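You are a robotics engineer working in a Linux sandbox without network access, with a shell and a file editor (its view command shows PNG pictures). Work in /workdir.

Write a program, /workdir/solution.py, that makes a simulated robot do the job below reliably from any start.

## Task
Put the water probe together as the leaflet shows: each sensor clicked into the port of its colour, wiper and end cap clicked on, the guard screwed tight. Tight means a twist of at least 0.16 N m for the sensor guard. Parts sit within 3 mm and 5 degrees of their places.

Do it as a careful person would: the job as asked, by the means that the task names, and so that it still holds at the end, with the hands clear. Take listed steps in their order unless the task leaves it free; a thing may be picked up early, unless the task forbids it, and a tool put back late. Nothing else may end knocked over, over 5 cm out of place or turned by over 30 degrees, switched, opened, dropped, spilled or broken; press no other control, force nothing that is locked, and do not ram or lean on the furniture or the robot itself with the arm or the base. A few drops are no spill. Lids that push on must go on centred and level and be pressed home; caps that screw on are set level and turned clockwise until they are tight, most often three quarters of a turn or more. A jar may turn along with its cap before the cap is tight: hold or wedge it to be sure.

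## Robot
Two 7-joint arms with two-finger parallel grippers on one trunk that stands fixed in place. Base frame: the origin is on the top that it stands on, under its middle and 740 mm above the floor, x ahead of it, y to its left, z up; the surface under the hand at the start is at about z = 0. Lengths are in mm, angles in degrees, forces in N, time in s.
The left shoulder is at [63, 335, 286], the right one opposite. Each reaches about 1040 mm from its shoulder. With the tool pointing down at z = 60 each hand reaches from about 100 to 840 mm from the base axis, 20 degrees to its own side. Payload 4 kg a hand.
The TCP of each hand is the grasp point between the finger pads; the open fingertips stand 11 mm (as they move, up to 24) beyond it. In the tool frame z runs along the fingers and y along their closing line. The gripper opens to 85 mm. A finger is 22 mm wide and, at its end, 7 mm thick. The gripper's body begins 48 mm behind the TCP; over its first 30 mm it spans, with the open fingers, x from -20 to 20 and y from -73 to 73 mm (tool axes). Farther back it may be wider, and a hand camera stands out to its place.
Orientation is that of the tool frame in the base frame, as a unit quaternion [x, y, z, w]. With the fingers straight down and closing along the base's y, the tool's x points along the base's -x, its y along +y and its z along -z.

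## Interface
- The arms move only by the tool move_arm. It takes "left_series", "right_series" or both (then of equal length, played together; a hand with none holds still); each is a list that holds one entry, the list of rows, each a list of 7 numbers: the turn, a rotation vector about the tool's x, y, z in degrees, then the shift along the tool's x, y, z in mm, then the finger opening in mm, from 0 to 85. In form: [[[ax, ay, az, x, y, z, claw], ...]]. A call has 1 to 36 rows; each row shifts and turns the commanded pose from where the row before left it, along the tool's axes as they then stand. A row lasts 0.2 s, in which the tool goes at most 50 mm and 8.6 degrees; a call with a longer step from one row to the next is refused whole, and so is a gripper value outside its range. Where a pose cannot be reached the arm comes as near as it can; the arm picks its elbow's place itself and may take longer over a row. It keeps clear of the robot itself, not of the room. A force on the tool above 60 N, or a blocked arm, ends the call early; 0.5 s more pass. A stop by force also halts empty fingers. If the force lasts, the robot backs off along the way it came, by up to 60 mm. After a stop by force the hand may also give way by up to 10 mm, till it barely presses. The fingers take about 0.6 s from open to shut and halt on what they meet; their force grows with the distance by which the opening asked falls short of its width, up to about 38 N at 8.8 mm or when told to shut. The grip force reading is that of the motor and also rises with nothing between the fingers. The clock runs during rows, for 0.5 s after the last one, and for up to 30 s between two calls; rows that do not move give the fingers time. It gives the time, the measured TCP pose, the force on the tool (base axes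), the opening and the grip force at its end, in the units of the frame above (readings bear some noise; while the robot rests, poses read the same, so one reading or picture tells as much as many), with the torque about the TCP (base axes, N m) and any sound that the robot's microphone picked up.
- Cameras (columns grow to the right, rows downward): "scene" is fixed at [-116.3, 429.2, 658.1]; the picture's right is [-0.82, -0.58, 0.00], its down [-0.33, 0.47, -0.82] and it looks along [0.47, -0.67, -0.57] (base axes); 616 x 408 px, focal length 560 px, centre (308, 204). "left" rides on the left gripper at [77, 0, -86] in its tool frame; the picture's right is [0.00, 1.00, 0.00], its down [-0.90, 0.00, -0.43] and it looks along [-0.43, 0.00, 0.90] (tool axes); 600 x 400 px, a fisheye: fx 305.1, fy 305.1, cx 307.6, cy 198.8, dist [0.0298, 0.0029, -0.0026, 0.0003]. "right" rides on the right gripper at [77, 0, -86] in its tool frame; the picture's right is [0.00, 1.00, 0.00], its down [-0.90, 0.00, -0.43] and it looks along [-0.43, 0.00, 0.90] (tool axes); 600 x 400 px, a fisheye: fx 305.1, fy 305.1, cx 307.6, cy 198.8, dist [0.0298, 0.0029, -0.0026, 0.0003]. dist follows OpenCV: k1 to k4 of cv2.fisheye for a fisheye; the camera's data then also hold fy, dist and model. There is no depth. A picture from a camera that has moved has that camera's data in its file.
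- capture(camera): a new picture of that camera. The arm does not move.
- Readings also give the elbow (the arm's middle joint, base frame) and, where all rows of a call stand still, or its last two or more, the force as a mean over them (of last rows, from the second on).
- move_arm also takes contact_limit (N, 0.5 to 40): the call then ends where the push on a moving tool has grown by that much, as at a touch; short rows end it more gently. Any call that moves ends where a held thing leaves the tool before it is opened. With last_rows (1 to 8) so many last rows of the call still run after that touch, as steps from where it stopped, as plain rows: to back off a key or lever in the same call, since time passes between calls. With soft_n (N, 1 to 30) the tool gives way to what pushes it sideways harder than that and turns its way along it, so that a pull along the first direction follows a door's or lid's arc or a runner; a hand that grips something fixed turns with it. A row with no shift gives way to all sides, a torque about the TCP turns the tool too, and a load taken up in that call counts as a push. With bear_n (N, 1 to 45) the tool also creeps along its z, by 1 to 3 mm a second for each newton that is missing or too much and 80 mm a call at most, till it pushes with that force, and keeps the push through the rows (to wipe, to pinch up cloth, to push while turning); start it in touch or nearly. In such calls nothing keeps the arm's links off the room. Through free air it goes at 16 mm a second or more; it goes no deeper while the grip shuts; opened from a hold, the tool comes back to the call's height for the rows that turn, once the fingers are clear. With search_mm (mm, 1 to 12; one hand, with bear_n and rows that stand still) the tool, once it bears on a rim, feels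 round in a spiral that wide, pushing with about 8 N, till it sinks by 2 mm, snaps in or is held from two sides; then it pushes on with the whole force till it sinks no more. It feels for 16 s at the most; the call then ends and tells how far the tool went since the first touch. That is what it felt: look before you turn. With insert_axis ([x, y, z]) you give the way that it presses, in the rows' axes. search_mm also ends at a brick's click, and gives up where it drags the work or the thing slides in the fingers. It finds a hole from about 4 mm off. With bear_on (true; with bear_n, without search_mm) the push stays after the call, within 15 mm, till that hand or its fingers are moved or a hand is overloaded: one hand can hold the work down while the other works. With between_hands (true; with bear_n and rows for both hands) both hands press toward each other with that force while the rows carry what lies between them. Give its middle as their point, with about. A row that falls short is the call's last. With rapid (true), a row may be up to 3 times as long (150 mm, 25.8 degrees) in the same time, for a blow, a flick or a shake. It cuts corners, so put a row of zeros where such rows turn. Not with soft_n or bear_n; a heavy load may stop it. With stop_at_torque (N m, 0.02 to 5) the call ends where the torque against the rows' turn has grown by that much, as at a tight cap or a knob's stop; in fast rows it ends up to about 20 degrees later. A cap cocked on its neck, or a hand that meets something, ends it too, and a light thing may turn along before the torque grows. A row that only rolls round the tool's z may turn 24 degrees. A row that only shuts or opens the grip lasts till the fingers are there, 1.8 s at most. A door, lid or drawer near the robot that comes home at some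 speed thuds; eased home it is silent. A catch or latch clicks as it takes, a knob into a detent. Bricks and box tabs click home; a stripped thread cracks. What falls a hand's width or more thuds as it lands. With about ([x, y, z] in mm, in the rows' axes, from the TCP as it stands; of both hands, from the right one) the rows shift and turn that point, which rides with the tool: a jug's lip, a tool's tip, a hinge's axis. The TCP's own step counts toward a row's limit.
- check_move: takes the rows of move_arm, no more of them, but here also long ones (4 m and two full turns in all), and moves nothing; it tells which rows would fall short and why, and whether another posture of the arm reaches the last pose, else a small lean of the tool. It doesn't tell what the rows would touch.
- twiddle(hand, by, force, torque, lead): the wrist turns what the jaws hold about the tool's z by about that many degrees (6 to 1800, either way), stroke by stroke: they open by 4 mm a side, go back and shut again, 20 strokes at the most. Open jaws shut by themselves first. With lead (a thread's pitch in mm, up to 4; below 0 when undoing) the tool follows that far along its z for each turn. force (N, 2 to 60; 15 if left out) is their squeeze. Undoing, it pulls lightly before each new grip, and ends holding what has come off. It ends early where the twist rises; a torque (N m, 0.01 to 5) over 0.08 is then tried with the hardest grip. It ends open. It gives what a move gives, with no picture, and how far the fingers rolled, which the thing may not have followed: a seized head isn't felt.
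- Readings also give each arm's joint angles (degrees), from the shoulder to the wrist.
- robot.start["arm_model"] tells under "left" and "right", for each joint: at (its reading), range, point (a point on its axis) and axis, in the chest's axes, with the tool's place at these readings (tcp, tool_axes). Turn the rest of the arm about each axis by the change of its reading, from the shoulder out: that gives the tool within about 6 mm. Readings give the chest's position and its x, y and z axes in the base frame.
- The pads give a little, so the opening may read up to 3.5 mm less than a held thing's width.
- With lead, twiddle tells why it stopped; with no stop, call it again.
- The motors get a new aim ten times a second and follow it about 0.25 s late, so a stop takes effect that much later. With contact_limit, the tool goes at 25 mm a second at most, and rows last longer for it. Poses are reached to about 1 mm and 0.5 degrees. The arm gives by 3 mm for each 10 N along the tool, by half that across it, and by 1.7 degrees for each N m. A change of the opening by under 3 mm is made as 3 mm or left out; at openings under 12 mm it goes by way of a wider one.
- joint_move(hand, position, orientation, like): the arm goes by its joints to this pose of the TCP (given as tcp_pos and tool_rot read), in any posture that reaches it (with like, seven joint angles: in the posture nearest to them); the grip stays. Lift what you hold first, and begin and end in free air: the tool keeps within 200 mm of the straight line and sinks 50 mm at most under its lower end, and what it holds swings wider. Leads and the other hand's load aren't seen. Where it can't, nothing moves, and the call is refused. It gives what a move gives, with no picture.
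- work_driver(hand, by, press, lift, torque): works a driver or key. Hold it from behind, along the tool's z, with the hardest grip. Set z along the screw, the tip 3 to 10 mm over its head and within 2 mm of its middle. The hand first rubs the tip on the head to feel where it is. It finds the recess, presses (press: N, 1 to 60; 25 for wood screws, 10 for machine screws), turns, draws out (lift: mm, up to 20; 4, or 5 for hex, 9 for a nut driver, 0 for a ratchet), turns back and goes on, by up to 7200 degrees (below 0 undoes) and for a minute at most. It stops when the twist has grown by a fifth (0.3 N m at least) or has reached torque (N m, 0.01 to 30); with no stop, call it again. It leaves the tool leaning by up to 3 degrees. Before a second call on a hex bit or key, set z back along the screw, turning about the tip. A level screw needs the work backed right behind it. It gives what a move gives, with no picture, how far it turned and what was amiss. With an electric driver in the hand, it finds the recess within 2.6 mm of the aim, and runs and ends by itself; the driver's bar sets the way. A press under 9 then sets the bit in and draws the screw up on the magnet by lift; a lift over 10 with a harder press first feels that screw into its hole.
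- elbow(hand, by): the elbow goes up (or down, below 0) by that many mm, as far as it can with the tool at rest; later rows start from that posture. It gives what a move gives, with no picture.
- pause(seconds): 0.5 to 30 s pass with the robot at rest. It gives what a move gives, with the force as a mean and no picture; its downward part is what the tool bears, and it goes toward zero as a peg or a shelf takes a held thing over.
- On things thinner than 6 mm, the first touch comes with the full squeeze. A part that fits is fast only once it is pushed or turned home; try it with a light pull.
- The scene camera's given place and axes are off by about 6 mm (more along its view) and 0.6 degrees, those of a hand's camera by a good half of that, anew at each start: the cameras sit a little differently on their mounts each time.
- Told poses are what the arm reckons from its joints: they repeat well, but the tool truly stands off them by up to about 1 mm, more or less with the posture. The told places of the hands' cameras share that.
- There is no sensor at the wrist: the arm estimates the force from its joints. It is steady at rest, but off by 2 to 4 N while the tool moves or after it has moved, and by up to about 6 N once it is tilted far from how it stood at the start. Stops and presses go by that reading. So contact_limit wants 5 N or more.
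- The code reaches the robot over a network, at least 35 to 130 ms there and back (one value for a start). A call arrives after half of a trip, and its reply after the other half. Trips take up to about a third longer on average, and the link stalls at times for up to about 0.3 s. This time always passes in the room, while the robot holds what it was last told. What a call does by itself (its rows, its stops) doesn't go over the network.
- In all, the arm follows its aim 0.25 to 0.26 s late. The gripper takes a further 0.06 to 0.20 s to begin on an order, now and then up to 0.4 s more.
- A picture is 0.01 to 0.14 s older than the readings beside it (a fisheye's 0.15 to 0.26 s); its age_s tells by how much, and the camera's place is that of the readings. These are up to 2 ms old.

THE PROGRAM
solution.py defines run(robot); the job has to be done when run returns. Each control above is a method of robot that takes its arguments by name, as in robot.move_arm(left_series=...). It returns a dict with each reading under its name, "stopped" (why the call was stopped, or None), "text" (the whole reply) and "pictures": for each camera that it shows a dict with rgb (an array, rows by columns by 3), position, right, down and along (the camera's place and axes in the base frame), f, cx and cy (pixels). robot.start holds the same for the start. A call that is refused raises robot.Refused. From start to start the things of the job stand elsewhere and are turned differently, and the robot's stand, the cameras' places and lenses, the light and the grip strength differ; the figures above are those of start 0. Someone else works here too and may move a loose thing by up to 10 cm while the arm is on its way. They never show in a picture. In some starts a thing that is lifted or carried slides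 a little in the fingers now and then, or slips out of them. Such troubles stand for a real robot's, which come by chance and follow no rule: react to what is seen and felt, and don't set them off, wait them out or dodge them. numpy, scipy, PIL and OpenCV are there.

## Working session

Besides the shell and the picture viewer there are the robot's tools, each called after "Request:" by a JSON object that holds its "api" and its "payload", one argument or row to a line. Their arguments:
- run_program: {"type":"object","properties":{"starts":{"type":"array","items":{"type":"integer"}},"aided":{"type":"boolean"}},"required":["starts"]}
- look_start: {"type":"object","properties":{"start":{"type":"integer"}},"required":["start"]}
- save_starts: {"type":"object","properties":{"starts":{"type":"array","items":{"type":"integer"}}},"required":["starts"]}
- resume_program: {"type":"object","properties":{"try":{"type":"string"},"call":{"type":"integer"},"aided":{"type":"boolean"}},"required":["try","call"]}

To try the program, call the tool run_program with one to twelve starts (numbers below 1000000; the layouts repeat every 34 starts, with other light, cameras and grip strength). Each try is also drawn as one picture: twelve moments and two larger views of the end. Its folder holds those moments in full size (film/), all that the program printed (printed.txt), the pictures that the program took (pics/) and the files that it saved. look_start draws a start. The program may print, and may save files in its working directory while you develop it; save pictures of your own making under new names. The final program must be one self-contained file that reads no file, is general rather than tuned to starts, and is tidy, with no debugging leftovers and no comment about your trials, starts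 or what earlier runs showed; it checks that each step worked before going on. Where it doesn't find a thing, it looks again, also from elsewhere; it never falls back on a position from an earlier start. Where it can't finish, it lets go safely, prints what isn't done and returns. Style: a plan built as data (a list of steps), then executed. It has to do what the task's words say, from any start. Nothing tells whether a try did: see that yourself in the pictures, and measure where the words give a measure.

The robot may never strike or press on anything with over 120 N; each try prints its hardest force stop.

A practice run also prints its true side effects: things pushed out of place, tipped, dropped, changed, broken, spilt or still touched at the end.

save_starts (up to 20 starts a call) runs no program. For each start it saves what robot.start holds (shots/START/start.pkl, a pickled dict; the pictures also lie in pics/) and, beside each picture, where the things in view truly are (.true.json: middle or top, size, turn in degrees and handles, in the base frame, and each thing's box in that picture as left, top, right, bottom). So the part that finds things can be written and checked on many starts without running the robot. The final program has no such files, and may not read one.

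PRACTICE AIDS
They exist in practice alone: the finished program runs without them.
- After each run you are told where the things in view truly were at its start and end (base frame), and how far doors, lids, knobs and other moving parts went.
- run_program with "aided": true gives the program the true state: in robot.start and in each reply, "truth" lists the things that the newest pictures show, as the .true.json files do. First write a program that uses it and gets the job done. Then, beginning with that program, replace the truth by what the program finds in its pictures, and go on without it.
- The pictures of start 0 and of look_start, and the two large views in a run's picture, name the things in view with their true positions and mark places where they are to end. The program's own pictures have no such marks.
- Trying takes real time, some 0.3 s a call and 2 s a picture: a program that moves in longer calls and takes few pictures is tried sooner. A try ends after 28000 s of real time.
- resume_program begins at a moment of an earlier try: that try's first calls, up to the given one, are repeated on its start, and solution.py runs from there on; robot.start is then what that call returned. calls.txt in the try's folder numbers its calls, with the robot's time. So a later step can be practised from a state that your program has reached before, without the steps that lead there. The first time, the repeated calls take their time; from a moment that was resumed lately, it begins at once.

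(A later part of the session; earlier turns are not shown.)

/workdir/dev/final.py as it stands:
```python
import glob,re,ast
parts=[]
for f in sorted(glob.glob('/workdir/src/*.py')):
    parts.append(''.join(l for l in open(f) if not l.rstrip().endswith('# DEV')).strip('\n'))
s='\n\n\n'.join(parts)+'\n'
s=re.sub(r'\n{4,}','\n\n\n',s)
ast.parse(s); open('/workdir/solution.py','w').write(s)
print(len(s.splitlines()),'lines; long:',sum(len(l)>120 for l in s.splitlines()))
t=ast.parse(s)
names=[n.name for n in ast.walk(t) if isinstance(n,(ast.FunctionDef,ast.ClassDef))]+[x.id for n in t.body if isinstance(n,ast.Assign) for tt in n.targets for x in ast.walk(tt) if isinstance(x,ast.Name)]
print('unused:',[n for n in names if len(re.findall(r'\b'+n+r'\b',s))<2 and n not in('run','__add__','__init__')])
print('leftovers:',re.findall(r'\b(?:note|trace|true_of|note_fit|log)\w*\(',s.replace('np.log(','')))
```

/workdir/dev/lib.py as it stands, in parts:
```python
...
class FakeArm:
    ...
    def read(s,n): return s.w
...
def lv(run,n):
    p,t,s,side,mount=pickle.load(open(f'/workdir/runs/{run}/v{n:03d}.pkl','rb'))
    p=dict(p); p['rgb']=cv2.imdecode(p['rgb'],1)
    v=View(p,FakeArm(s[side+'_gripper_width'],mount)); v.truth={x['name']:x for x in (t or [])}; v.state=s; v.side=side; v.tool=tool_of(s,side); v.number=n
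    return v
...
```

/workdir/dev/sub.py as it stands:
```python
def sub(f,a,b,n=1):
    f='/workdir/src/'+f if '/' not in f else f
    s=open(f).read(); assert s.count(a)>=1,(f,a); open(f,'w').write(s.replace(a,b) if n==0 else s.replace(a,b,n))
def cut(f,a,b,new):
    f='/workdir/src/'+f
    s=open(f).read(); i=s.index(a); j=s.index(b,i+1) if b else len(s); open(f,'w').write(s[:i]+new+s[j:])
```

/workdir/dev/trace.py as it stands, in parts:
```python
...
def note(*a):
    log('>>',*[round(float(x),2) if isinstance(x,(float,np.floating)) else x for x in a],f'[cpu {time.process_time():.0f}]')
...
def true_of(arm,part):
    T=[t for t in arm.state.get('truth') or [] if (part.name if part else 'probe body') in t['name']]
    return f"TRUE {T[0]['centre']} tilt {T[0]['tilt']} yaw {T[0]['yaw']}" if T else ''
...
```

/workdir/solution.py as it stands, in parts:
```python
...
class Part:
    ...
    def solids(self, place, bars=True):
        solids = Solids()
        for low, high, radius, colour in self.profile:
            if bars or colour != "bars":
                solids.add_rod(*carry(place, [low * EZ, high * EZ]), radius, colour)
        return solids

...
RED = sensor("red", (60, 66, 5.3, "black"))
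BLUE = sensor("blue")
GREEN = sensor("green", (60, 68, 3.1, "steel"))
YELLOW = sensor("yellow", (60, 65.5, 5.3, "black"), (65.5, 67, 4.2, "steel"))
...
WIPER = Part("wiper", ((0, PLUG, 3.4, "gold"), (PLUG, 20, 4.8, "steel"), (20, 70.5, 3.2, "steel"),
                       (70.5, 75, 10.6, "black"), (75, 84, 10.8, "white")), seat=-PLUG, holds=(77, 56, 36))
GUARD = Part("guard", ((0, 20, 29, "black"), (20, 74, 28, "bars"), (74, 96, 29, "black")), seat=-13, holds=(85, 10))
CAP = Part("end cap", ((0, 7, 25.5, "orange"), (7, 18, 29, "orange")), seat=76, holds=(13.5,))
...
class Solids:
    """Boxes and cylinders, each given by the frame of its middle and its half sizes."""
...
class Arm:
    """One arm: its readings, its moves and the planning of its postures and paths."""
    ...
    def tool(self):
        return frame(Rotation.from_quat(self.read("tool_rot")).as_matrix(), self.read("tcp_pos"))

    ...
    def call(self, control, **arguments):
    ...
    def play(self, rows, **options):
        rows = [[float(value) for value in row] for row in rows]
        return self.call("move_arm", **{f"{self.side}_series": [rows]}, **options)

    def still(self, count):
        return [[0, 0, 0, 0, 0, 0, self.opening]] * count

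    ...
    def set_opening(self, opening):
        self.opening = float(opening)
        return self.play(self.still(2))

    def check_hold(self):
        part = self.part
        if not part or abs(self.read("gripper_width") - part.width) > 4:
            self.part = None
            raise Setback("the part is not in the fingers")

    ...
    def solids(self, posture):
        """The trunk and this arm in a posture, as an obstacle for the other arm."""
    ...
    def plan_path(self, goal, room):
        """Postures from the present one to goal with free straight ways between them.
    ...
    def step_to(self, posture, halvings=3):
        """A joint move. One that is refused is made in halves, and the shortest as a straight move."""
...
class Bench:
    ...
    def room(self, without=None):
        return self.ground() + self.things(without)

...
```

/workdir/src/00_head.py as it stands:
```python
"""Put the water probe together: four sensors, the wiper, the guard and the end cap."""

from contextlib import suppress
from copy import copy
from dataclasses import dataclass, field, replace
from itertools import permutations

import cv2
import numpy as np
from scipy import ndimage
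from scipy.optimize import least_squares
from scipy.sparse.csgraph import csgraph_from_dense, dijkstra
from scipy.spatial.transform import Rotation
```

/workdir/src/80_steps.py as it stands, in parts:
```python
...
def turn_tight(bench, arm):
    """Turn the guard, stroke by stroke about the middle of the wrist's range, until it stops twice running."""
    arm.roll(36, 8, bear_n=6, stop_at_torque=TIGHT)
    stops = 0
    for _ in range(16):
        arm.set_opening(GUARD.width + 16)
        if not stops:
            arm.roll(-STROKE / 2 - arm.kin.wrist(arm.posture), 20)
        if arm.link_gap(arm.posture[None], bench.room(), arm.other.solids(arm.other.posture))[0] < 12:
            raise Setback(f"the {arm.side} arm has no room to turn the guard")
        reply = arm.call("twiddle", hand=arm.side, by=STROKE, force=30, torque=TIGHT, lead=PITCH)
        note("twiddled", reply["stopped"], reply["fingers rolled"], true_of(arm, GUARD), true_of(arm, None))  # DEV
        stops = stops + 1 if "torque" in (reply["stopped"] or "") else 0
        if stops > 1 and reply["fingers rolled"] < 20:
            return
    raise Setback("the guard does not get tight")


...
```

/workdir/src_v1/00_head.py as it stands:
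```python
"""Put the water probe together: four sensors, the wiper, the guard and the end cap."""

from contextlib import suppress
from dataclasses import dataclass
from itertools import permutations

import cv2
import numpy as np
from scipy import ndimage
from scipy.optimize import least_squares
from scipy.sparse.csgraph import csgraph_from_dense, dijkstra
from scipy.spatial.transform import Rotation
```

Request:
{"api": "resume_program", "payload": {
  "try": "034_start31",
  "call": 361,
  "aided": true
}}

```text
start 31: the program ran to its end; ended at 697 s after 9 calls; force stops 0; side effects: none; picture: runs/040_start31/film.png
truly, at the start (base frame, mm): blue sensor middle [212.0, 180.0, 40.0], turned -90.0 degrees; red sensor middle [212.0, 90.0, 43.0], turned -90.0 degrees; yellow sensor middle [212.0, 135.0, 44.0], turned -90.0 degrees; green sensor middle [212.0, 225.0, 44.0], turned -90.0 degrees; wiper middle [302.0, 268.0, 12.0], turned 118.0 degrees; sensor guard middle [206.0, -152.0, 37.0], turned 180.0 degrees; end cap middle [354.0, -173.0, 17.0], turned -23.0 degrees; water probe leaflet middle [489.0, -35.0, 143.0], turned -92.0 degrees; probe body middle [272.0, 30.0, 46.0], turned -90.0 degrees; grey work board middle [287.0, 30.0, 11.0], turned -90.0 degrees
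truly, at the end (base frame, mm): blue sensor middle [285.0, 42.0, 101.0], turned -91.0 degrees; red sensor middle [285.0, 17.0, 104.0], turned -105.0 degrees; yellow sensor middle [260.0, 42.0, 105.0], turned 150.0 degrees; green sensor middle [260.0, 17.0, 105.0], turned 179.0 degrees; wiper middle [346.0, -44.0, 16.0], turned 104.0 degrees; sensor guard middle [273.0, 30.0, 124.0], turned 31.0 degrees; end cap middle [354.0, -173.0, 17.0], turned -23.0 degrees; probe body middle [273.0, 30.0, 46.0], turned -90.0 degrees; grey work board middle [287.0, 30.0, 11.0], turned -90.0 degrees; water probe leaflet middle [489.0, -35.0, 143.0], turned -92.0 degrees
0 [-72. -45. -85. 106. -45.  82. -72.] [-41.2  48.1 581. ] [8.] [269.4  29.9 224.3] [ 0.9 -0.6  1. ] None

1 [ -72.  -45.  -84.  106.  -45.   83. -101.] [-42.   43.9 577. ] [5.] [269.5  30.1 224.6] [ 0.7  0.9 -0.1] None

2 [ -72.  -45.  -84.  106.  -45.   82. -132.] [-41.  46. 580.] [7.] [269.9  29.8 224.7] [0.1 0.4 1.2] None

3 [ -72.  -46.  -84.  106.  -46.   83. -161.] [-41.9  42.1 576.1] [4.] [270.   30.  224.6] [1.5 0.  0.8] None

4 [ -73.  -46.  -83.  106.  -46.   83. -174.] [-42.1  41.  574.9] [3.] [269.6  29.8 224.5] [ 0.4 -0.4 -0.5] None

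5 [ -73.  -46.  -83.  106.  -46.   83. -174.] [-42.1  41.  574.9] [3.] [269.7  29.8 224.5] [ 0.4 -0.3 -0.5] None

6 [ -73.  -46.  -83.  106.  -46.   83. -174.] [-42.1  41.  574.9] [3.] [269.7  29.8 224.6] [ 0.4 -0.3 -0.6] None

7 [ -73.  -46.  -83.  106.  -46.   83. -174.] [-42.1  41.  574.9] [3.] [269.7  29.8 224.6] [ 0.4 -0.4 -0.4] None
```

```bash
cd /workdir; grep -A70 "STEP click in the wiper" runs/034_start31/log.txt | grep "^>>" | cut -c1-200; python - <<'E'
exec(open('dev/lib.py').read())
import os
n=max(int(f[1:4]) for f in os.listdir('runs/034_start31') if f.startswith('v'))
for k in (n-8,n-4,n):
    v=lv('034_start31',k); print(k,{a:b['centre'] for a,b in v.truth.items() if 'wiper' in a or 'cap' in a})
E
```

```text
>> STEP click in the wiper [cpu 112]
>> fit80 rest wiper s=0.46 c[304.2 268.3  12.7] tilt 92.6 head 117.3 foot moved [-0.8 -1.1  1.2] err [0.2 0.3 0.7] T92/36 v[47, 48]
>> fit81 rest wiper s=0.44 c[304.1 268.3  12.2] tilt 91.6 head 117.0 foot moved [-0.3 -0.1  0.1] err [0.1 0.3 0.2] T92/36 v[47, 48]
>> grip cost 114.46 [cpu 124]
>> grip right 77 35.6 lean 90.0 -1.0 [ 7.  -0.  17.8] [cpu 124]
>> fit82 probe  s=0.54 c[271.8  29.8  83.3] tilt 0.0 head -0.3 foot moved [0.  0.2 0. ] err [-0.2 -0.2 -0.2] T0/-90 v[49]
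>> fit83 rest wiper s=0.47 c[304.2 267.3  12.2] tilt 91.6 head 117.0 foot moved [ 0. -1.  0.] err [ 0.2 -0.7  0.2] T92/36 v[50]
>> fit84 rest wiper s=0.47 c[304.2 267.6  12.2] tilt 91.6 head 117.1 foot moved [ 0.   0.3 -0. ] err [ 0.2 -0.4  0.2] T92/36 v[51]
>> fit85 held wiper s=0.38 c[271.8  29.2 192.9] tilt 0.2 head 25.2 foot moved [-0.4 -0.   0.1] err [-0.2  0.2 -0.1] T0/-65 v[52]
>> fit86 held wiper s=0.42 c[271.5  30.6 193.2] tilt 2.8 head -71.6 foot moved [-1.3  3.4  0.4] err [-0.5  1.6  0.2] T0/-65 v[52]
>> SLID [-0.4  0.4  3.6] 3.06 [cpu 126]
>> fit87 held wiper s=0.45 c[271.7  29.3 192.9] tilt 0.1 head 89.9 foot moved [-0.   0.  -0.3] err [-0.3  1.3 -0.1] T3/-65 v[53]
>> fit88 held wiper s=0.46 c[271.7  29.1 192.7] tilt 0.1 head 87.8 foot moved [ 0.  -0.2 -0.4] err [-0.3  1.1 -0.3] T3/-65 v[53]
>> fit89 held wiper s=0.47 c[271.7  29.7 136. ] tilt 0.3 head 32.8 foot moved [-0.3 -0.4 -0.1] err [-0.3  0.7  0. ] T3/-65 v[54]
>> fit90 probe  s=0.31 c[272.   29.3  83.3] tilt 0.0 head -0.1 foot moved [ 0.1 -0.6  0. ] err [-0.  -0.7 -0.2] T0/-90 v[54]
>> lowered (0, 0) 11.23 foot off [-0.2  0.2] TRUE [272.0, 29.0, 125.0] tilt 4 yaw -65.0 [cpu 127]
>> fit91 held wiper s=0.44 c[271.7  30.1 193.2] tilt 0.0 head 87.2 foot moved [ 0.1  0.1 -0.2] err [-0.3  2.1  0.2] T4/-65 v[55]
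>> fit92 held wiper s=0.43 c[271.8  29.7 193. ] tilt 0.5 head 99.8 foot moved [ 0.2 -0.6 -0.4] err [-0.2  1.7  0. ] T4/-65 v[55]
>> fit93 held wiper s=0.45 c[272.   29.6 136.3] tilt 0.4 head 41.3 foot moved [-0.5 -0.8  0.1] err [-1.   1.6 -0.7] T4/-65 v[56]
>> fit94 probe  s=0.31 c[272.1  29.1  83.3] tilt 0.0 head -0.1 foot moved [ 0.2 -0.7  0. ] err [ 0.1 -0.9 -0.2] T0/-90 v[56]
>> lowered (2, 0) 11.24 foot off [-0.   0.5] TRUE [272.0, 31.0, 125.0] tilt 6 yaw -65.0 [cpu 128]
>> fit95 held wiper s=0.43 c[271.3  32.1 193.4] tilt 0.5 head 141.9 foot moved [ 0.3 -0.4  0.3] err [-0.7  2.1  0.4] T6/-65 v[57]
>> fit96 held wiper s=0.43 c[271.6  30.9 193.1] tilt 2.3 head 111.2 foot moved [ 1.  -3.   0.1] err [-0.4  0.9  0.1] T6/-65 v[57]
>> fit97 held wiper s=0.43 c[272.5  29.2 136.4] tilt 0.6 head 92.4 foot moved [-0.3 -1.1  0.5] err [-0.5  2.2 -0.6] T6/-65 v[58]
>> fit98 probe  s=0.33 c[272.2  29.2  83.3] tilt 0.0 head -0.0 foot moved [ 0.4 -0.6  0. ] err [ 0.2 -0.8 -0.2] T0/-90 v[58]
90 {'wiper': [272.0, 30.0, 113.0], 'end cap': [354.0, -173.0, 17.0]}
94 {'wiper': [272.0, 30.0, 113.0], 'end cap': [354.0, -173.0, 17.0]}
98 {'wiper': [272.0, 30.0, 113.0], 'end cap': [271.0, 30.0, 187.0]}
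```

View /workdir/runs/040_start31/film.png

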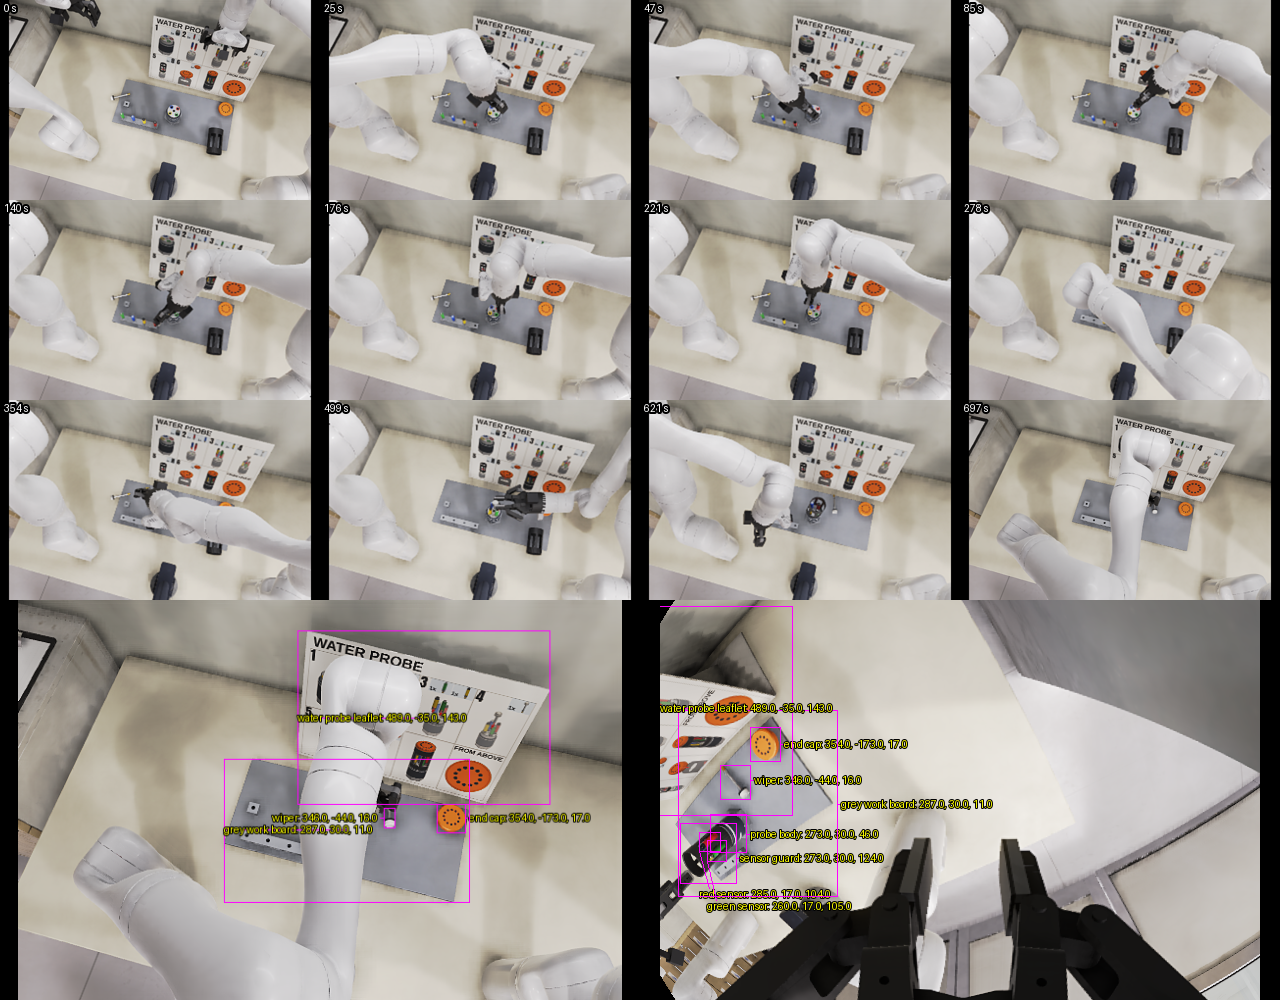

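```bash
cd /workdir; cat > /tmp/e.py <<'E'
exec(open('dev/sub.py').read())
sub('80_steps.py','bench.room(), arm.other.solids(arm.other.posture))[0] < 12','bench.room(), Solids())[0] < 12')
E
python /tmp/e.py; cat > dev/x_drop.py <<'E'

_run = run
def run(robot):
    rng = np.random.default_rng(int(np.abs(robot.start["pictures"]["scene"]["position"]).sum() * 100))
    victims = [[RED, BLUE, GREEN, GREEN, YELLOW, YELLOW][rng.integers(6)], [WIPER, GUARD, CAP, YELLOW][rng.integers(4)]]
    travel = Arm.travel
    def clumsy(self, goal, room):
        if self.part in victims and goal is not None:
            victims.remove(self.part)
            path = [self.posture] + self.plan_path(goal, room)
            u = min(rng.uniform(0.2, 1.15), 1) * (len(path) - 1)
            for i in range(len(path) - 1):
                if u > i:
                    a, b = path[i], path[i] + min(u - i, 1) * (path[i + 1] - path[i])
                    count = int(np.abs(b - a).max() / 60) + 1
                    for k in range(1, count + 1):
                        self.step_to(a + (b - a) * k / count)
            name = self.part.name
            self.set_opening(self.part.width + 8); self.play(self.still(5)); self.set_opening(0)
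            bench_scene = self.call("capture", camera="scene")
            note("FORCED DROP", name, self.tool[:3, 3], true_of(self, self.part))
            print("FORCED DROP", name, self.tool[:3, 3].round(), true_of(self, self.part))
            self.check_hold()
        travel(self, goal, room)
    Arm.travel = clumsy
    _run(robot)
E
cat src/00_head.py dev/trace.py src/[1-9]*.py dev/x_drop.py > solution.py
```

```text
(no output)
```

Request:
{"api": "run_program", "payload": {
  "starts": [47,48,49,50,51,53,54,55],
  "aided": true
}}

```text
start 47: the program ran to its end; ended at 2025 s after 883 calls; force stops 0; side effects: none; picture: runs/041_start47/film.png
truly, at the start (base frame, mm): blue sensor middle [212.0, 280.0, 40.0], turned -90.0 degrees; red sensor middle [212.0, 190.0, 43.0], turned -90.0 degrees; yellow sensor middle [212.0, 235.0, 44.0], turned -90.0 degrees; green sensor middle [212.0, 325.0, 44.0], turned -90.0 degrees; wiper middle [303.0, 333.0, 16.0], turned 165.0 degrees; sensor guard middle [279.0, 230.0, 37.0], turned -97.0 degrees; end cap middle [347.0, 73.0, 17.0], turned -79.0 degrees; water probe leaflet middle [498.0, 146.0, 143.0], turned -90.0 degrees; probe body middle [272.0, 130.0, 46.0], turned -90.0 degrees; grey work board middle [287.0, 130.0, 11.0], turned -90.0 degrees
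truly, at the end (base frame, mm): blue sensor middle [285.0, 143.0, 101.0], turned -27.0 degrees; red sensor middle [285.0, 118.0, 104.0], turned -105.0 degrees; yellow sensor middle [221.0, 224.0, 56.0], turned -101.0 degrees; green sensor middle [260.0, 118.0, 105.0], turned 94.0 degrees; wiper middle [302.0, 334.0, 16.0], turned 153.0 degrees; sensor guard middle [310.0, 271.0, 37.0], turned 162.0 degrees; end cap middle [347.0, 73.0, 17.0], turned -79.0 degrees; probe body middle [272.0, 130.0, 46.0], turned -90.0 degrees; grey work board middle [287.0, 130.0, 11.0], turned -90.0 degrees; water probe leaflet middle [498.0, 146.0, 143.0], turned -90.0 degrees
Done: find the probe and its parts.
Done: click in the red and the blue sensor.
FORCED DROP yellow sensor [217. 225. 159.] TRUE [221.0, 224.0, 56.0] tilt 0 yaw -101.0
Setback, trying to click in the green and the yellow sensor: the part is not in the fingers.
Setback, trying to click in the green and the yellow sensor: the yellow sensor is nowhere to be seen.
Setback, trying to click in the green and the yellow sensor: the yellow sensor is nowhere to be seen.
Setback, trying to click in the green and the yellow sensor: the yellow sensor is nowhere to be seen.
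Setback, trying to click in the green and the yellow sensor: the yellow sensor is nowhere to be seen.
Setback, trying to click in the green and the yellow sensor: the yellow sensor is nowhere to be seen.
Setback, trying to click in the green and the yellow sensor: the yellow sensor is nowhere to be seen.
Setback, trying to click in the green and the yellow sensor: the yellow sensor is nowhere to be seen.
Not done: click in the green and the yellow sensor; click in the wiper; screw the guard tight; click on the end cap; take the hands clear.

start 48: the program ran to its end; ended at 1480 s after 684 calls; force stops 0; side effects: wp yellow on the floor; picture: runs/041_start48/film.png
truly, at the start (base frame, mm): blue sensor middle [212.0, 180.0, 40.0], turned -90.0 degrees; red sensor middle [212.0, 90.0, 43.0], turned -90.0 degrees; yellow sensor middle [212.0, 135.0, 44.0], turned -90.0 degrees; green sensor middle [212.0, 225.0, 44.0], turned -90.0 degrees; wiper middle [298.0, 265.0, 13.0], turned 66.0 degrees; sensor guard middle [195.0, -148.0, 37.0], turned -180.0 degrees; end cap middle [360.0, 103.0, 17.0], turned 150.0 degrees; water probe leaflet middle [494.0, 30.0, 143.0], turned -90.0 degrees; probe body middle [272.0, 30.0, 46.0], turned -90.0 degrees; grey work board middle [287.0, 30.0, 11.0], turned -90.0 degrees
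truly, at the end (base frame, mm): blue sensor middle [285.0, 43.0, 101.0], turned -90.0 degrees; red sensor middle [285.0, 18.0, 104.0], turned -105.0 degrees; green sensor middle [260.0, 18.0, 105.0], turned -153.0 degrees; wiper middle [298.0, 265.0, 13.0], turned 66.0 degrees; sensor guard middle [195.0, -148.0, 37.0], turned -180.0 degrees; end cap middle [360.0, 103.0, 17.0], turned 150.0 degrees; probe body middle [272.0, 30.0, 46.0], turned -90.0 degrees; grey work board middle [287.0, 30.0, 11.0], turned -90.0 degrees; water probe leaflet middle [494.0, 30.0, 143.0], turned -90.0 degrees
Done: find the probe and its parts.
Done: click in the red and the blue sensor.
Setback, trying to click in the green and the yellow sensor: the right arm was stopped: stopped (right hand): the held thing left the tool; the commanded pose is now the measured one.
FORCED DROP yellow sensor [253.  52. 215.] TRUE [-180.0, 390.0, -636.0] tilt 7 yaw 138.0
Setback, trying to click in the green and the yellow sensor: the part is not in the fingers.
Setback, trying to click in the green and the yellow sensor: the yellow sensor is nowhere to be seen.
Setback, trying to click in the green and the yellow sensor: the yellow sensor is nowhere to be seen.
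Setback, trying to click in the green and the yellow sensor: the yellow sensor is nowhere to be seen.
Setback, trying to click in the green and the yellow sensor: the yellow sensor is nowhere to be seen.
Setback, trying to click in the green and the yellow sensor: the yellow sensor is nowhere to be seen.
Setback, trying to click in the green and the yellow sensor: the yellow sensor is nowhere to be seen.
Not done: click in the green and the yellow sensor; click in the wiper; screw the guard tight; click on the end cap; take the hands clear.

start 49: the program ran to its end; ended at 1110 s after 526 calls; force stops 0; side effects: none; picture: runs/041_start49/film.png
truly, at the start (base frame, mm): blue sensor middle [212.0, -20.0, 40.0], turned -90.0 degrees; red sensor middle [212.0, -110.0, 43.0], turned -90.0 degrees; yellow sensor middle [212.0, -65.0, 44.0], turned -90.0 degrees; green sensor middle [212.0, 25.0, 44.0], turned -90.0 degrees; wiper middle [187.0, -225.0, 12.0], turned 177.0 degrees; sensor guard middle [318.0, -400.0, 37.0], turned -90.0 degrees; end cap middle [353.0, -293.0, 17.0], turned 142.0 degrees; water probe leaflet middle [493.0, -196.0, 143.0], turned -92.0 degrees; probe body middle [272.0, -170.0, 46.0], turned -90.0 degrees; grey work board middle [287.0, -170.0, 11.0], turned -90.0 degrees
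truly, at the end (base frame, mm): blue sensor middle [284.0, -158.0, 101.0], turned -94.0 degrees; red sensor middle [283.0, -183.0, 104.0], turned -78.0 degrees; yellow sensor middle [259.0, -157.0, 105.0], turned -109.0 degrees; green sensor middle [258.0, -182.0, 105.0], turned 174.0 degrees; wiper middle [271.0, -170.0, 113.0], turned -14.0 degrees; sensor guard middle [271.0, -170.0, 118.0], turned 131.0 degrees; end cap middle [271.0, -170.0, 168.0], turned 108.0 degrees
Done: find the probe and its parts.
Done: click in the red and the blue sensor.
FORCED DROP green sensor [225. -46. 162.] TRUE [276.0, -41.0, 14.0] tilt 90 yaw -86.0
Setback, trying to click in the green and the yellow sensor: the part is not in the fingers.
Done: click in the green and the yellow sensor.
FORCED DROP wiper [ 266. -160.  243.] TRUE [49.0, -189.0, 8.0] tilt 84 yaw 92.0
Setback, trying to click in the wiper: the part is not in the fingers.
Setback, trying to click in the wiper: the part is not in the fingers.
Done: click in the wiper.
Done: screw the guard tight.
Done: click on the end cap.
Done: take the hands clear.
The probe is put together.

start 50: the program ran to its end; ended at 2209 s after 805 calls; force stops 0; side effects: none; picture: runs/041_start50/film.png
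truly, at the start (base frame, mm): blue sensor middle [212.0, 280.0, 40.0], turned -90.0 degrees; red sensor middle [212.0, 190.0, 43.0], turned -90.0 degrees; yellow sensor middle [212.0, 235.0, 44.0], turned -90.0 degrees; green sensor middle [212.0, 325.0, 44.0], turned -90.0 degrees; wiper middle [297.0, 75.0, 16.0], turned -121.0 degrees; sensor guard middle [184.0, -71.0, 37.0], turned 180.0 degrees; end cap middle [348.0, 224.0, 17.0], turned 110.0 degrees; water probe leaflet middle [496.0, 196.0, 143.0], turned -93.0 degrees; probe body middle [272.0, 130.0, 46.0], turned -90.0 degrees; grey work board middle [287.0, 130.0, 11.0], turned -90.0 degrees
truly, at the end (base frame, mm): blue sensor middle [285.0, 143.0, 101.0], turned -5.0 degrees; red sensor middle [284.0, 118.0, 104.0], turned -106.0 degrees; yellow sensor middle [144.0, 282.0, 6.0], turned -57.0 degrees; green sensor middle [259.0, 118.0, 105.0], turned 56.0 degrees; wiper middle [297.0, 75.0, 16.0], turned -121.0 degrees; sensor guard middle [184.0, -71.0, 36.0], turned 180.0 degrees; end cap middle [348.0, 224.0, 17.0], turned 110.0 degrees; probe body middle [272.0, 130.0, 46.0], turned -91.0 degrees; grey work board middle [287.0, 130.0, 11.0], turned -90.0 degrees; water probe leaflet middle [496.0, 196.0, 143.0], turned -93.0 degrees
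Done: find the probe and its parts.
Done: click in the red and the blue sensor.
Setback, trying to click in the green and the yellow sensor: the part is not in the fingers.
Setback, trying to click in the green and the yellow sensor: the left arm was stopped: stopped (left hand): the held thing left the tool; the commanded pose is now the measured one.
Setback, trying to click in the green and the yellow sensor: the right arm was stopped: stopped (right hand): the held thing left the tool; the commanded pose is now the measured one.
Setback, trying to click in the green and the yellow sensor: there is no way to grip the yellow sensor.
Setback, trying to click in the green and the yellow sensor: there is no way to grip the yellow sensor.
Setback, trying to click in the green and the yellow sensor: there is no way to grip the yellow sensor.
Setback, trying to click in the green and the yellow sensor: there is no way to grip the yellow sensor.
Setback, trying to click in the green and the yellow sensor: there is no way to grip the yellow sensor.
Not done: click in the green and the yellow sensor; click in the wiper; screw the guard tight; click on the end cap; take the hands clear.

start 51: the program ran to its end; ended at 2736 s after 928 calls; force stops 0; side effects: none; picture: runs/041_start51/film.png
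truly, at the start (base frame, mm): blue sensor middle [212.0, 380.0, 40.0], turned -90.0 degrees; red sensor middle [212.0, 290.0, 43.0], turned -90.0 degrees; yellow sensor middle [212.0, 335.0, 44.0], turned -90.0 degrees; green sensor middle [212.0, 425.0, 44.0], turned -90.0 degrees; wiper middle [295.0, 390.0, 16.0], turned 127.0 degrees; sensor guard middle [206.0, 48.0, 37.0], turned 180.0 degrees; end cap middle [323.0, 61.0, 17.0], turned 46.0 degrees; water probe leaflet middle [486.0, 222.0, 143.0], turned -87.0 degrees; probe body middle [272.0, 230.0, 46.0], turned -90.0 degrees; grey work board middle [287.0, 230.0, 11.0], turned -90.0 degrees
truly, at the end (base frame, mm): blue sensor middle [285.0, 243.0, 101.0], turned -15.0 degrees; red sensor middle [285.0, 218.0, 104.0], turned -105.0 degrees; yellow sensor middle [168.0, 348.0, 6.0], turned 8.0 degrees; green sensor middle [260.0, 218.0, 105.0], turned -105.0 degrees; wiper middle [295.0, 390.0, 16.0], turned 127.0 degrees; sensor guard middle [206.0, 48.0, 37.0], turned 180.0 degrees; end cap middle [323.0, 61.0, 17.0], turned 46.0 degrees; probe body middle [272.0, 230.0, 46.0], turned -90.0 degrees; grey work board middle [287.0, 230.0, 11.0], turned -90.0 degrees; water probe leaflet middle [486.0, 222.0, 143.0], turned -87.0 degrees
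Done: find the probe and its parts.
Done: click in the red and the blue sensor.
Setback, trying to click in the green and the yellow sensor: the right arm was stopped: stopped (right hand): the held thing left the tool; the commanded pose is now the measured one.
Setback, trying to click in the green and the yellow sensor: there is no way to grip the yellow sensor.
Setback, trying to click in the green and the yellow sensor: there is no way to grip the yellow sensor.
Setback, trying to click in the green and the yellow sensor: there is no way to grip the yellow sensor.
Setback, trying to click in the green and the yellow sensor: there is no way to grip the yellow sensor.
Setback, trying to click in the green and the yellow sensor: there is no way to grip the yellow sensor.
Setback, trying to click in the green and the yellow sensor: there is no way to grip the yellow sensor.
Setback, trying to click in the green and the yellow sensor: there is no way to grip the yellow sensor.
Not done: click in the green and the yellow sensor; click in the wiper; screw the guard tight; click on the end cap; take the hands clear.

start 53: the program ran to its end; ended at 1136 s after 542 calls; force stops 0; side effects: none; picture: runs/041_start53/film.png
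truly, at the start (base frame, mm): blue sensor middle [212.0, 180.0, 40.0], turned -90.0 degrees; red sensor middle [212.0, 90.0, 43.0], turned -90.0 degrees; yellow sensor middle [212.0, 135.0, 44.0], turned -90.0 degrees; green sensor middle [212.0, 225.0, 44.0], turned -90.0 degrees; wiper middle [284.0, 89.0, 16.0], turned 133.0 degrees; sensor guard middle [205.0, -145.0, 37.0], turned 173.0 degrees; end cap middle [349.0, 67.0, 17.0], turned -92.0 degrees; water probe leaflet middle [488.0, 14.0, 143.0], turned -91.0 degrees; probe body middle [272.0, 30.0, 46.0], turned -90.0 degrees; grey work board middle [287.0, 30.0, 11.0], turned -90.0 degrees
truly, at the end (base frame, mm): blue sensor middle [285.0, 42.0, 101.0], turned -91.0 degrees; red sensor middle [285.0, 17.0, 104.0], turned -104.0 degrees; yellow sensor middle [260.0, 42.0, 105.0], turned 150.0 degrees; green sensor middle [260.0, 17.0, 105.0], turned -62.0 degrees; wiper middle [272.0, 30.0, 113.0], turned -11.0 degrees; sensor guard middle [272.0, 30.0, 118.0], turned 68.0 degrees; end cap middle [272.0, 30.0, 168.0], turned -30.0 degrees
Done: find the probe and its parts.
Done: click in the red and the blue sensor.
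FORCED DROP green sensor [255.  17. 215.] TRUE [164.0, -30.0, 9.0] tilt 96 yaw 45.0
Setback, trying to click in the green and the yellow sensor: the part is not in the fingers.
Done: click in the green and the yellow sensor.
Done: click in the wiper.
Done: screw the guard tight.
FORCED DROP end cap [283.  34. 226.] TRUE [275.0, 33.0, 172.0] tilt 26 yaw -31.0
Setback, trying to click on the end cap: the part is not in the fingers.
Done: click on the end cap.
Done: take the hands clear.
The probe is put together.

start 54: the program ran to its end; ended at 1143 s after 560 calls; force stops 0; side effects: none; picture: runs/041_start54/film.png
truly, at the start (base frame, mm): blue sensor middle [212.0, 380.0, 40.0], turned -90.0 degrees; red sensor middle [212.0, 290.0, 43.0], turned -90.0 degrees; yellow sensor middle [212.0, 335.0, 44.0], turned -90.0 degrees; green sensor middle [212.0, 425.0, 44.0], turned -90.0 degrees; wiper middle [258.0, 514.0, 8.0], turned -112.0 degrees; sensor guard middle [308.0, 332.0, 37.0], turned 151.0 degrees; end cap middle [330.0, 86.0, 17.0], turned 77.0 degrees; water probe leaflet middle [492.0, 235.0, 143.0], turned -93.0 degrees; probe body middle [272.0, 230.0, 46.0], turned -90.0 degrees; grey work board middle [287.0, 230.0, 11.0], turned -90.0 degrees
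truly, at the end (base frame, mm): blue sensor middle [285.0, 242.0, 101.0], turned -15.0 degrees; red sensor middle [285.0, 217.0, 104.0], turned -90.0 degrees; yellow sensor middle [260.0, 242.0, 105.0], turned 13.0 degrees; green sensor middle [260.0, 217.0, 105.0], turned -105.0 degrees; wiper middle [272.0, 230.0, 113.0], turned -33.0 degrees; sensor guard middle [272.0, 230.0, 118.0], turned 68.0 degrees; end cap middle [272.0, 230.0, 168.0], turned 111.0 degrees
Done: find the probe and its parts.
Done: click in the red and the blue sensor.
Setback, trying to click in the green and the yellow sensor: the right arm was stopped: stopped (right hand): the held thing left the tool; the commanded pose is now the measured one.
Done: click in the green and the yellow sensor.
Setback, trying to click in the wiper: the left arm was stopped: stopped (left hand): the held thing left the tool; the commanded pose is now the measured one.
Done: click in the wiper.
FORCED DROP guard [278. 678. 116.] TRUE [302.0, 676.0, 29.0] tilt 90 yaw 78.0
Setback, trying to screw the guard tight: the part is not in the fingers.
Done: screw the guard tight.
Done: click on the end cap.
Done: take the hands clear.
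The probe is put together.

start 55: the program ran to its end; ended at 1241 s after 557 calls; force stops 0; side effects: none; picture: runs/041_start55/film.png
truly, at the start (base frame, mm): blue sensor middle [212.0, 380.0, 40.0], turned -90.0 degrees; red sensor middle [212.0, 290.0, 43.0], turned -90.0 degrees; yellow sensor middle [212.0, 335.0, 44.0], turned -90.0 degrees; green sensor middle [212.0, 425.0, 44.0], turned -90.0 degrees; wiper middle [273.0, 466.0, 12.0], turned 74.0 degrees; sensor guard middle [294.0, 120.0, 37.0], turned -149.0 degrees; end cap middle [354.0, 265.0, 17.0], turned 39.0 degrees; water probe leaflet middle [494.0, 243.0, 143.0], turned -92.0 degrees; probe body middle [272.0, 230.0, 46.0], turned -90.0 degrees; grey work board middle [287.0, 230.0, 11.0], turned -90.0 degrees
truly, at the end (base frame, mm): blue sensor middle [283.0, 243.0, 101.0], turned -15.0 degrees; red sensor middle [283.0, 218.0, 104.0], turned -89.0 degrees; yellow sensor middle [258.0, 243.0, 105.0], turned -12.0 degrees; green sensor middle [258.0, 218.0, 105.0], turned -88.0 degrees; wiper middle [270.0, 230.0, 113.0], turned 85.0 degrees; sensor guard middle [270.0, 230.0, 118.0], turned 65.0 degrees; end cap middle [270.0, 230.0, 168.0], turned -8.0 degrees
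Done: find the probe and its parts.
Done: click in the red and the blue sensor.
FORCED DROP green sensor [266. 252. 210.] TRUE [327.0, 292.0, 14.0] tilt 90 yaw 160.0
Setback, trying to click in the green and the yellow sensor: the part is not in the fingers.
FORCED DROP yellow sensor [242. 281. 197.] TRUE [209.0, 257.0, 14.0] tilt 90 yaw -64.0
Setback, trying to click in the green and the yellow sensor: the part is not in the fingers.
Done: click in the green and the yellow sensor.
Done: click in the wiper.
Done: screw the guard tight.
Done: click on the end cap.
Done: take the hands clear.
The probe is put together.
```

```bash
cd /workdir; python dev/final.py; for s in 48 50 51 54; do echo "=== $s"; grep -E "^>> (STEP|grip |SETBACK|SLID|moving|drag|FORCED)|held thing" runs/041_start$s/log.txt | sed -n '/green and the yellow/,$p' | sed -E 's/ F\[[^]]*\]//; s/\[cpu.*//' | cut -c1-150 | head -24; done
```

```text
1934 lines; long: 0
unused: []
leftovers: []
=== 48
>> STEP click in the green and the yellow sensor 
>> grip cost 27.02 
>> grip cost 42.65 
>> grip right 50 25.8 lean 0.0 -0.0 [ 4. -0. 14.] 
  #129 248s r joint  p[226.4 150.7 164.8] z[0.01, -0.01, -1.0] w0.0 g28.9 q[ 73  34   3  86  -2  60 -10] dq 5 stopped (right hand): the held thing lef
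>> SETBACK the right arm was stopped: stopped (right hand): the held thing left the tool; the commanded pose is now the measured one 
>> STEP click in the green and the yellow sensor 
>> grip cost 29.83 
>> grip cost 112.85 
>> grip right 50 25.8 lean 80.0 -0.98 [-4. -0. 20.] 
>> grip cost 45.91 
>> grip right 50 25.8 lean 12.0 -0.21 [-7. -0. 14.] 
>> FORCED DROP yellow sensor [253.3  51.8 214.7] TRUE [-180.0, 390.0, -636.0] tilt 7 yaw 138.0 
>> SETBACK the part is not in the fingers 
>> STEP click in the green and the yellow sensor 
>> SETBACK the yellow sensor is nowhere to be seen 
>> STEP click in the green and the yellow sensor 
>> SETBACK the yellow sensor is nowhere to be seen 
>> STEP click in the green and the yellow sensor 
>> SETBACK the yellow sensor is nowhere to be seen 
>> STEP click in the green and the yellow sensor 
>> SETBACK the yellow sensor is nowhere to be seen 
>> STEP click in the green and the yellow sensor 
>> SETBACK the yellow sensor is nowhere to be seen 
=== 50
>> STEP click in the green and the yellow sensor 
>> grip cost 91.43 
>> grip cost 40.63 
>> grip left 50 25.8 lean 24.0 -0.41 [-4. -0. 14.] 
  #135 285s l move_  p[221.3 323.9 116.1] z[-0.41, -0.01, -0.91] w0.0 g23.3 q[-24  24 -31 132  11  52 -16]  stopped in row 4 (left hand): the held thi
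>> SETBACK the part is not in the fingers 
>> STEP click in the green and the yellow sensor 
>> grip cost 107.39 
>> grip left 50 25.8 lean 70.0 -0.94 [-7.  0. 20.] 
  #217 473s l joint  p[292.9 556.9 113. ] z[-0.45, 0.18, -0.87] w0.0 g26.2 q[  3  37  40 113   1  54 -76] dq 0 stopped (left hand): the held thing lef
>> SETBACK the left arm was stopped: stopped (left hand): the held thing left the tool; the commanded pose is now the measured one 
>> STEP click in the green and the yellow sensor 
>> grip cost 50.19 
>> grip cost 134.73 
>> grip left 50 25.8 lean 80.0 -0.98 [-7. -0. 20.] 
>> grip cost 53.46 
>> grip right 50 25.8 lean 12.0 -0.21 [-7.  0. 14.] 
  #322 697s r joint  p[243.9 204.5 189.7] z[0.28, 0.67, -0.69] w0.0 g26.5 q[ 72  24  -1 123 161  14  -9] dq 15 stopped (right hand): the held thing le
>> SETBACK the right arm was stopped: stopped (right hand): the held thing left the tool; the commanded pose is now the measured one 
>> STEP click in the green and the yellow sensor 
>> grip cost inf 
>> grip cost inf 
>> drag 0.57 [-17.5 -30.3   0. ] TRUE [151.0, 220.0, 6.0] tilt 90 yaw 127.0 
>> dragged TRUE [151.0, 220.0, 6.0] tilt 90 yaw 127.0 
=== 51
>> STEP click in the green and the yellow sensor 
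>> grip cost 82.56 
>> grip cost 57.16 
>> grip left 50 25.8 lean 24.0 -0.41 [ 0.  0. 18.] 
>> grip cost 82.33 
>> grip right 50 25.8 lean 0.0 -0.0 [-4. -0. 18.] 
  #179 357s r joint  p[236.2 325.  139.6] z[-0.05, 0.02, -1.0] w0.0 g24.7 q[ 74  60   3  38  -6  82 -35] dq 12 stopped (right hand): the held thing le
>> SETBACK the right arm was stopped: stopped (right hand): the held thing left the tool; the commanded pose is now the measured one 
>> STEP click in the green and the yellow sensor 
>> grip cost inf 
>> grip cost inf 
>> drag -4.52 [ 0. 35.  0.] TRUE [160.0, 336.0, 6.0] tilt 90 yaw -17.0 
>> dragged TRUE [168.0, 343.0, 6.0] tilt 90 yaw 2.0 
>> grip cost inf 
>> grip cost inf 
>> drag -4.95 [ 0. 35.  0.] TRUE [169.0, 343.0, 6.0] tilt 90 yaw 2.0 
>> dragged TRUE [168.0, 343.0, 6.0] tilt 90 yaw 3.0 
>> grip cost inf 
>> grip cost inf 
>> drag -4.61 [ 0. 35.  0.] TRUE [168.0, 343.0, 6.0] tilt 90 yaw 3.0 
>> dragged TRUE [168.0, 343.0, 6.0] tilt 90 yaw 4.0 
>> grip cost inf 
>> grip cost inf 
>> drag -4.64 [ 0. 35.  0.] TRUE [168.0, 343.0, 6.0] tilt 90 yaw 4.0 
=== 54
>> STEP click in the green and the yellow sensor 
>> grip cost 81.75 
>> grip cost 57.25 
>> grip left 50 25.8 lean 24.0 -0.41 [ 0.  0. 18.] 
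>> grip cost 81.34 
>> grip right 50 25.8 lean 0.0 -0.0 [-4. -0. 18.] 
  #180 356s r joint  p[216.1 335.4 122.9] z[-0.0, 0.01, -1.0] w0.0 g28.8 q[ 78  62   7  38  -6  80 -45] dq 21 stopped (right hand): the held thing lef
>> SETBACK the right arm was stopped: stopped (right hand): the held thing left the tool; the commanded pose is now the measured one 
>> STEP click in the green and the yellow sensor 
>> grip cost 86.18 
>> grip right 50 25.8 lean 0.0 -0.0 [-4.  0. 18.] 
>> STEP click in the wiper 
>> grip cost 85.33 
>> grip left 77 35.6 lean 30.0 -0.5 [-7.  -0.  17.8] 
  #263 522s l joint  p[304.9 626.4 105.3] z[0.2, 0.22, -0.95] w0.0 g30.7 q[-87  28 -46 131  65  22 -10] dq 5 stopped (left hand): the held thing left 
>> SETBACK the left arm was stopped: stopped (left hand): the held thing left the tool; the commanded pose is now the measured one 
>> STEP click in the wiper 
>> grip cost 47.77 
>> grip left 77 35.6 lean 60.0 -0.87 [ 4.   0.  19.8] 
>> STEP screw the guard tight 
>> grip cost 70.23 
>> grip left 85 82 lean 80.0 -0.98 [ 0.  -0.   9.2] 
>> FORCED DROP guard [278.  677.8 116.3] TRUE [302.0, 676.0, 29.0] tilt 90 yaw 78.0 
>> SETBACK the part is not in the fingers 
```

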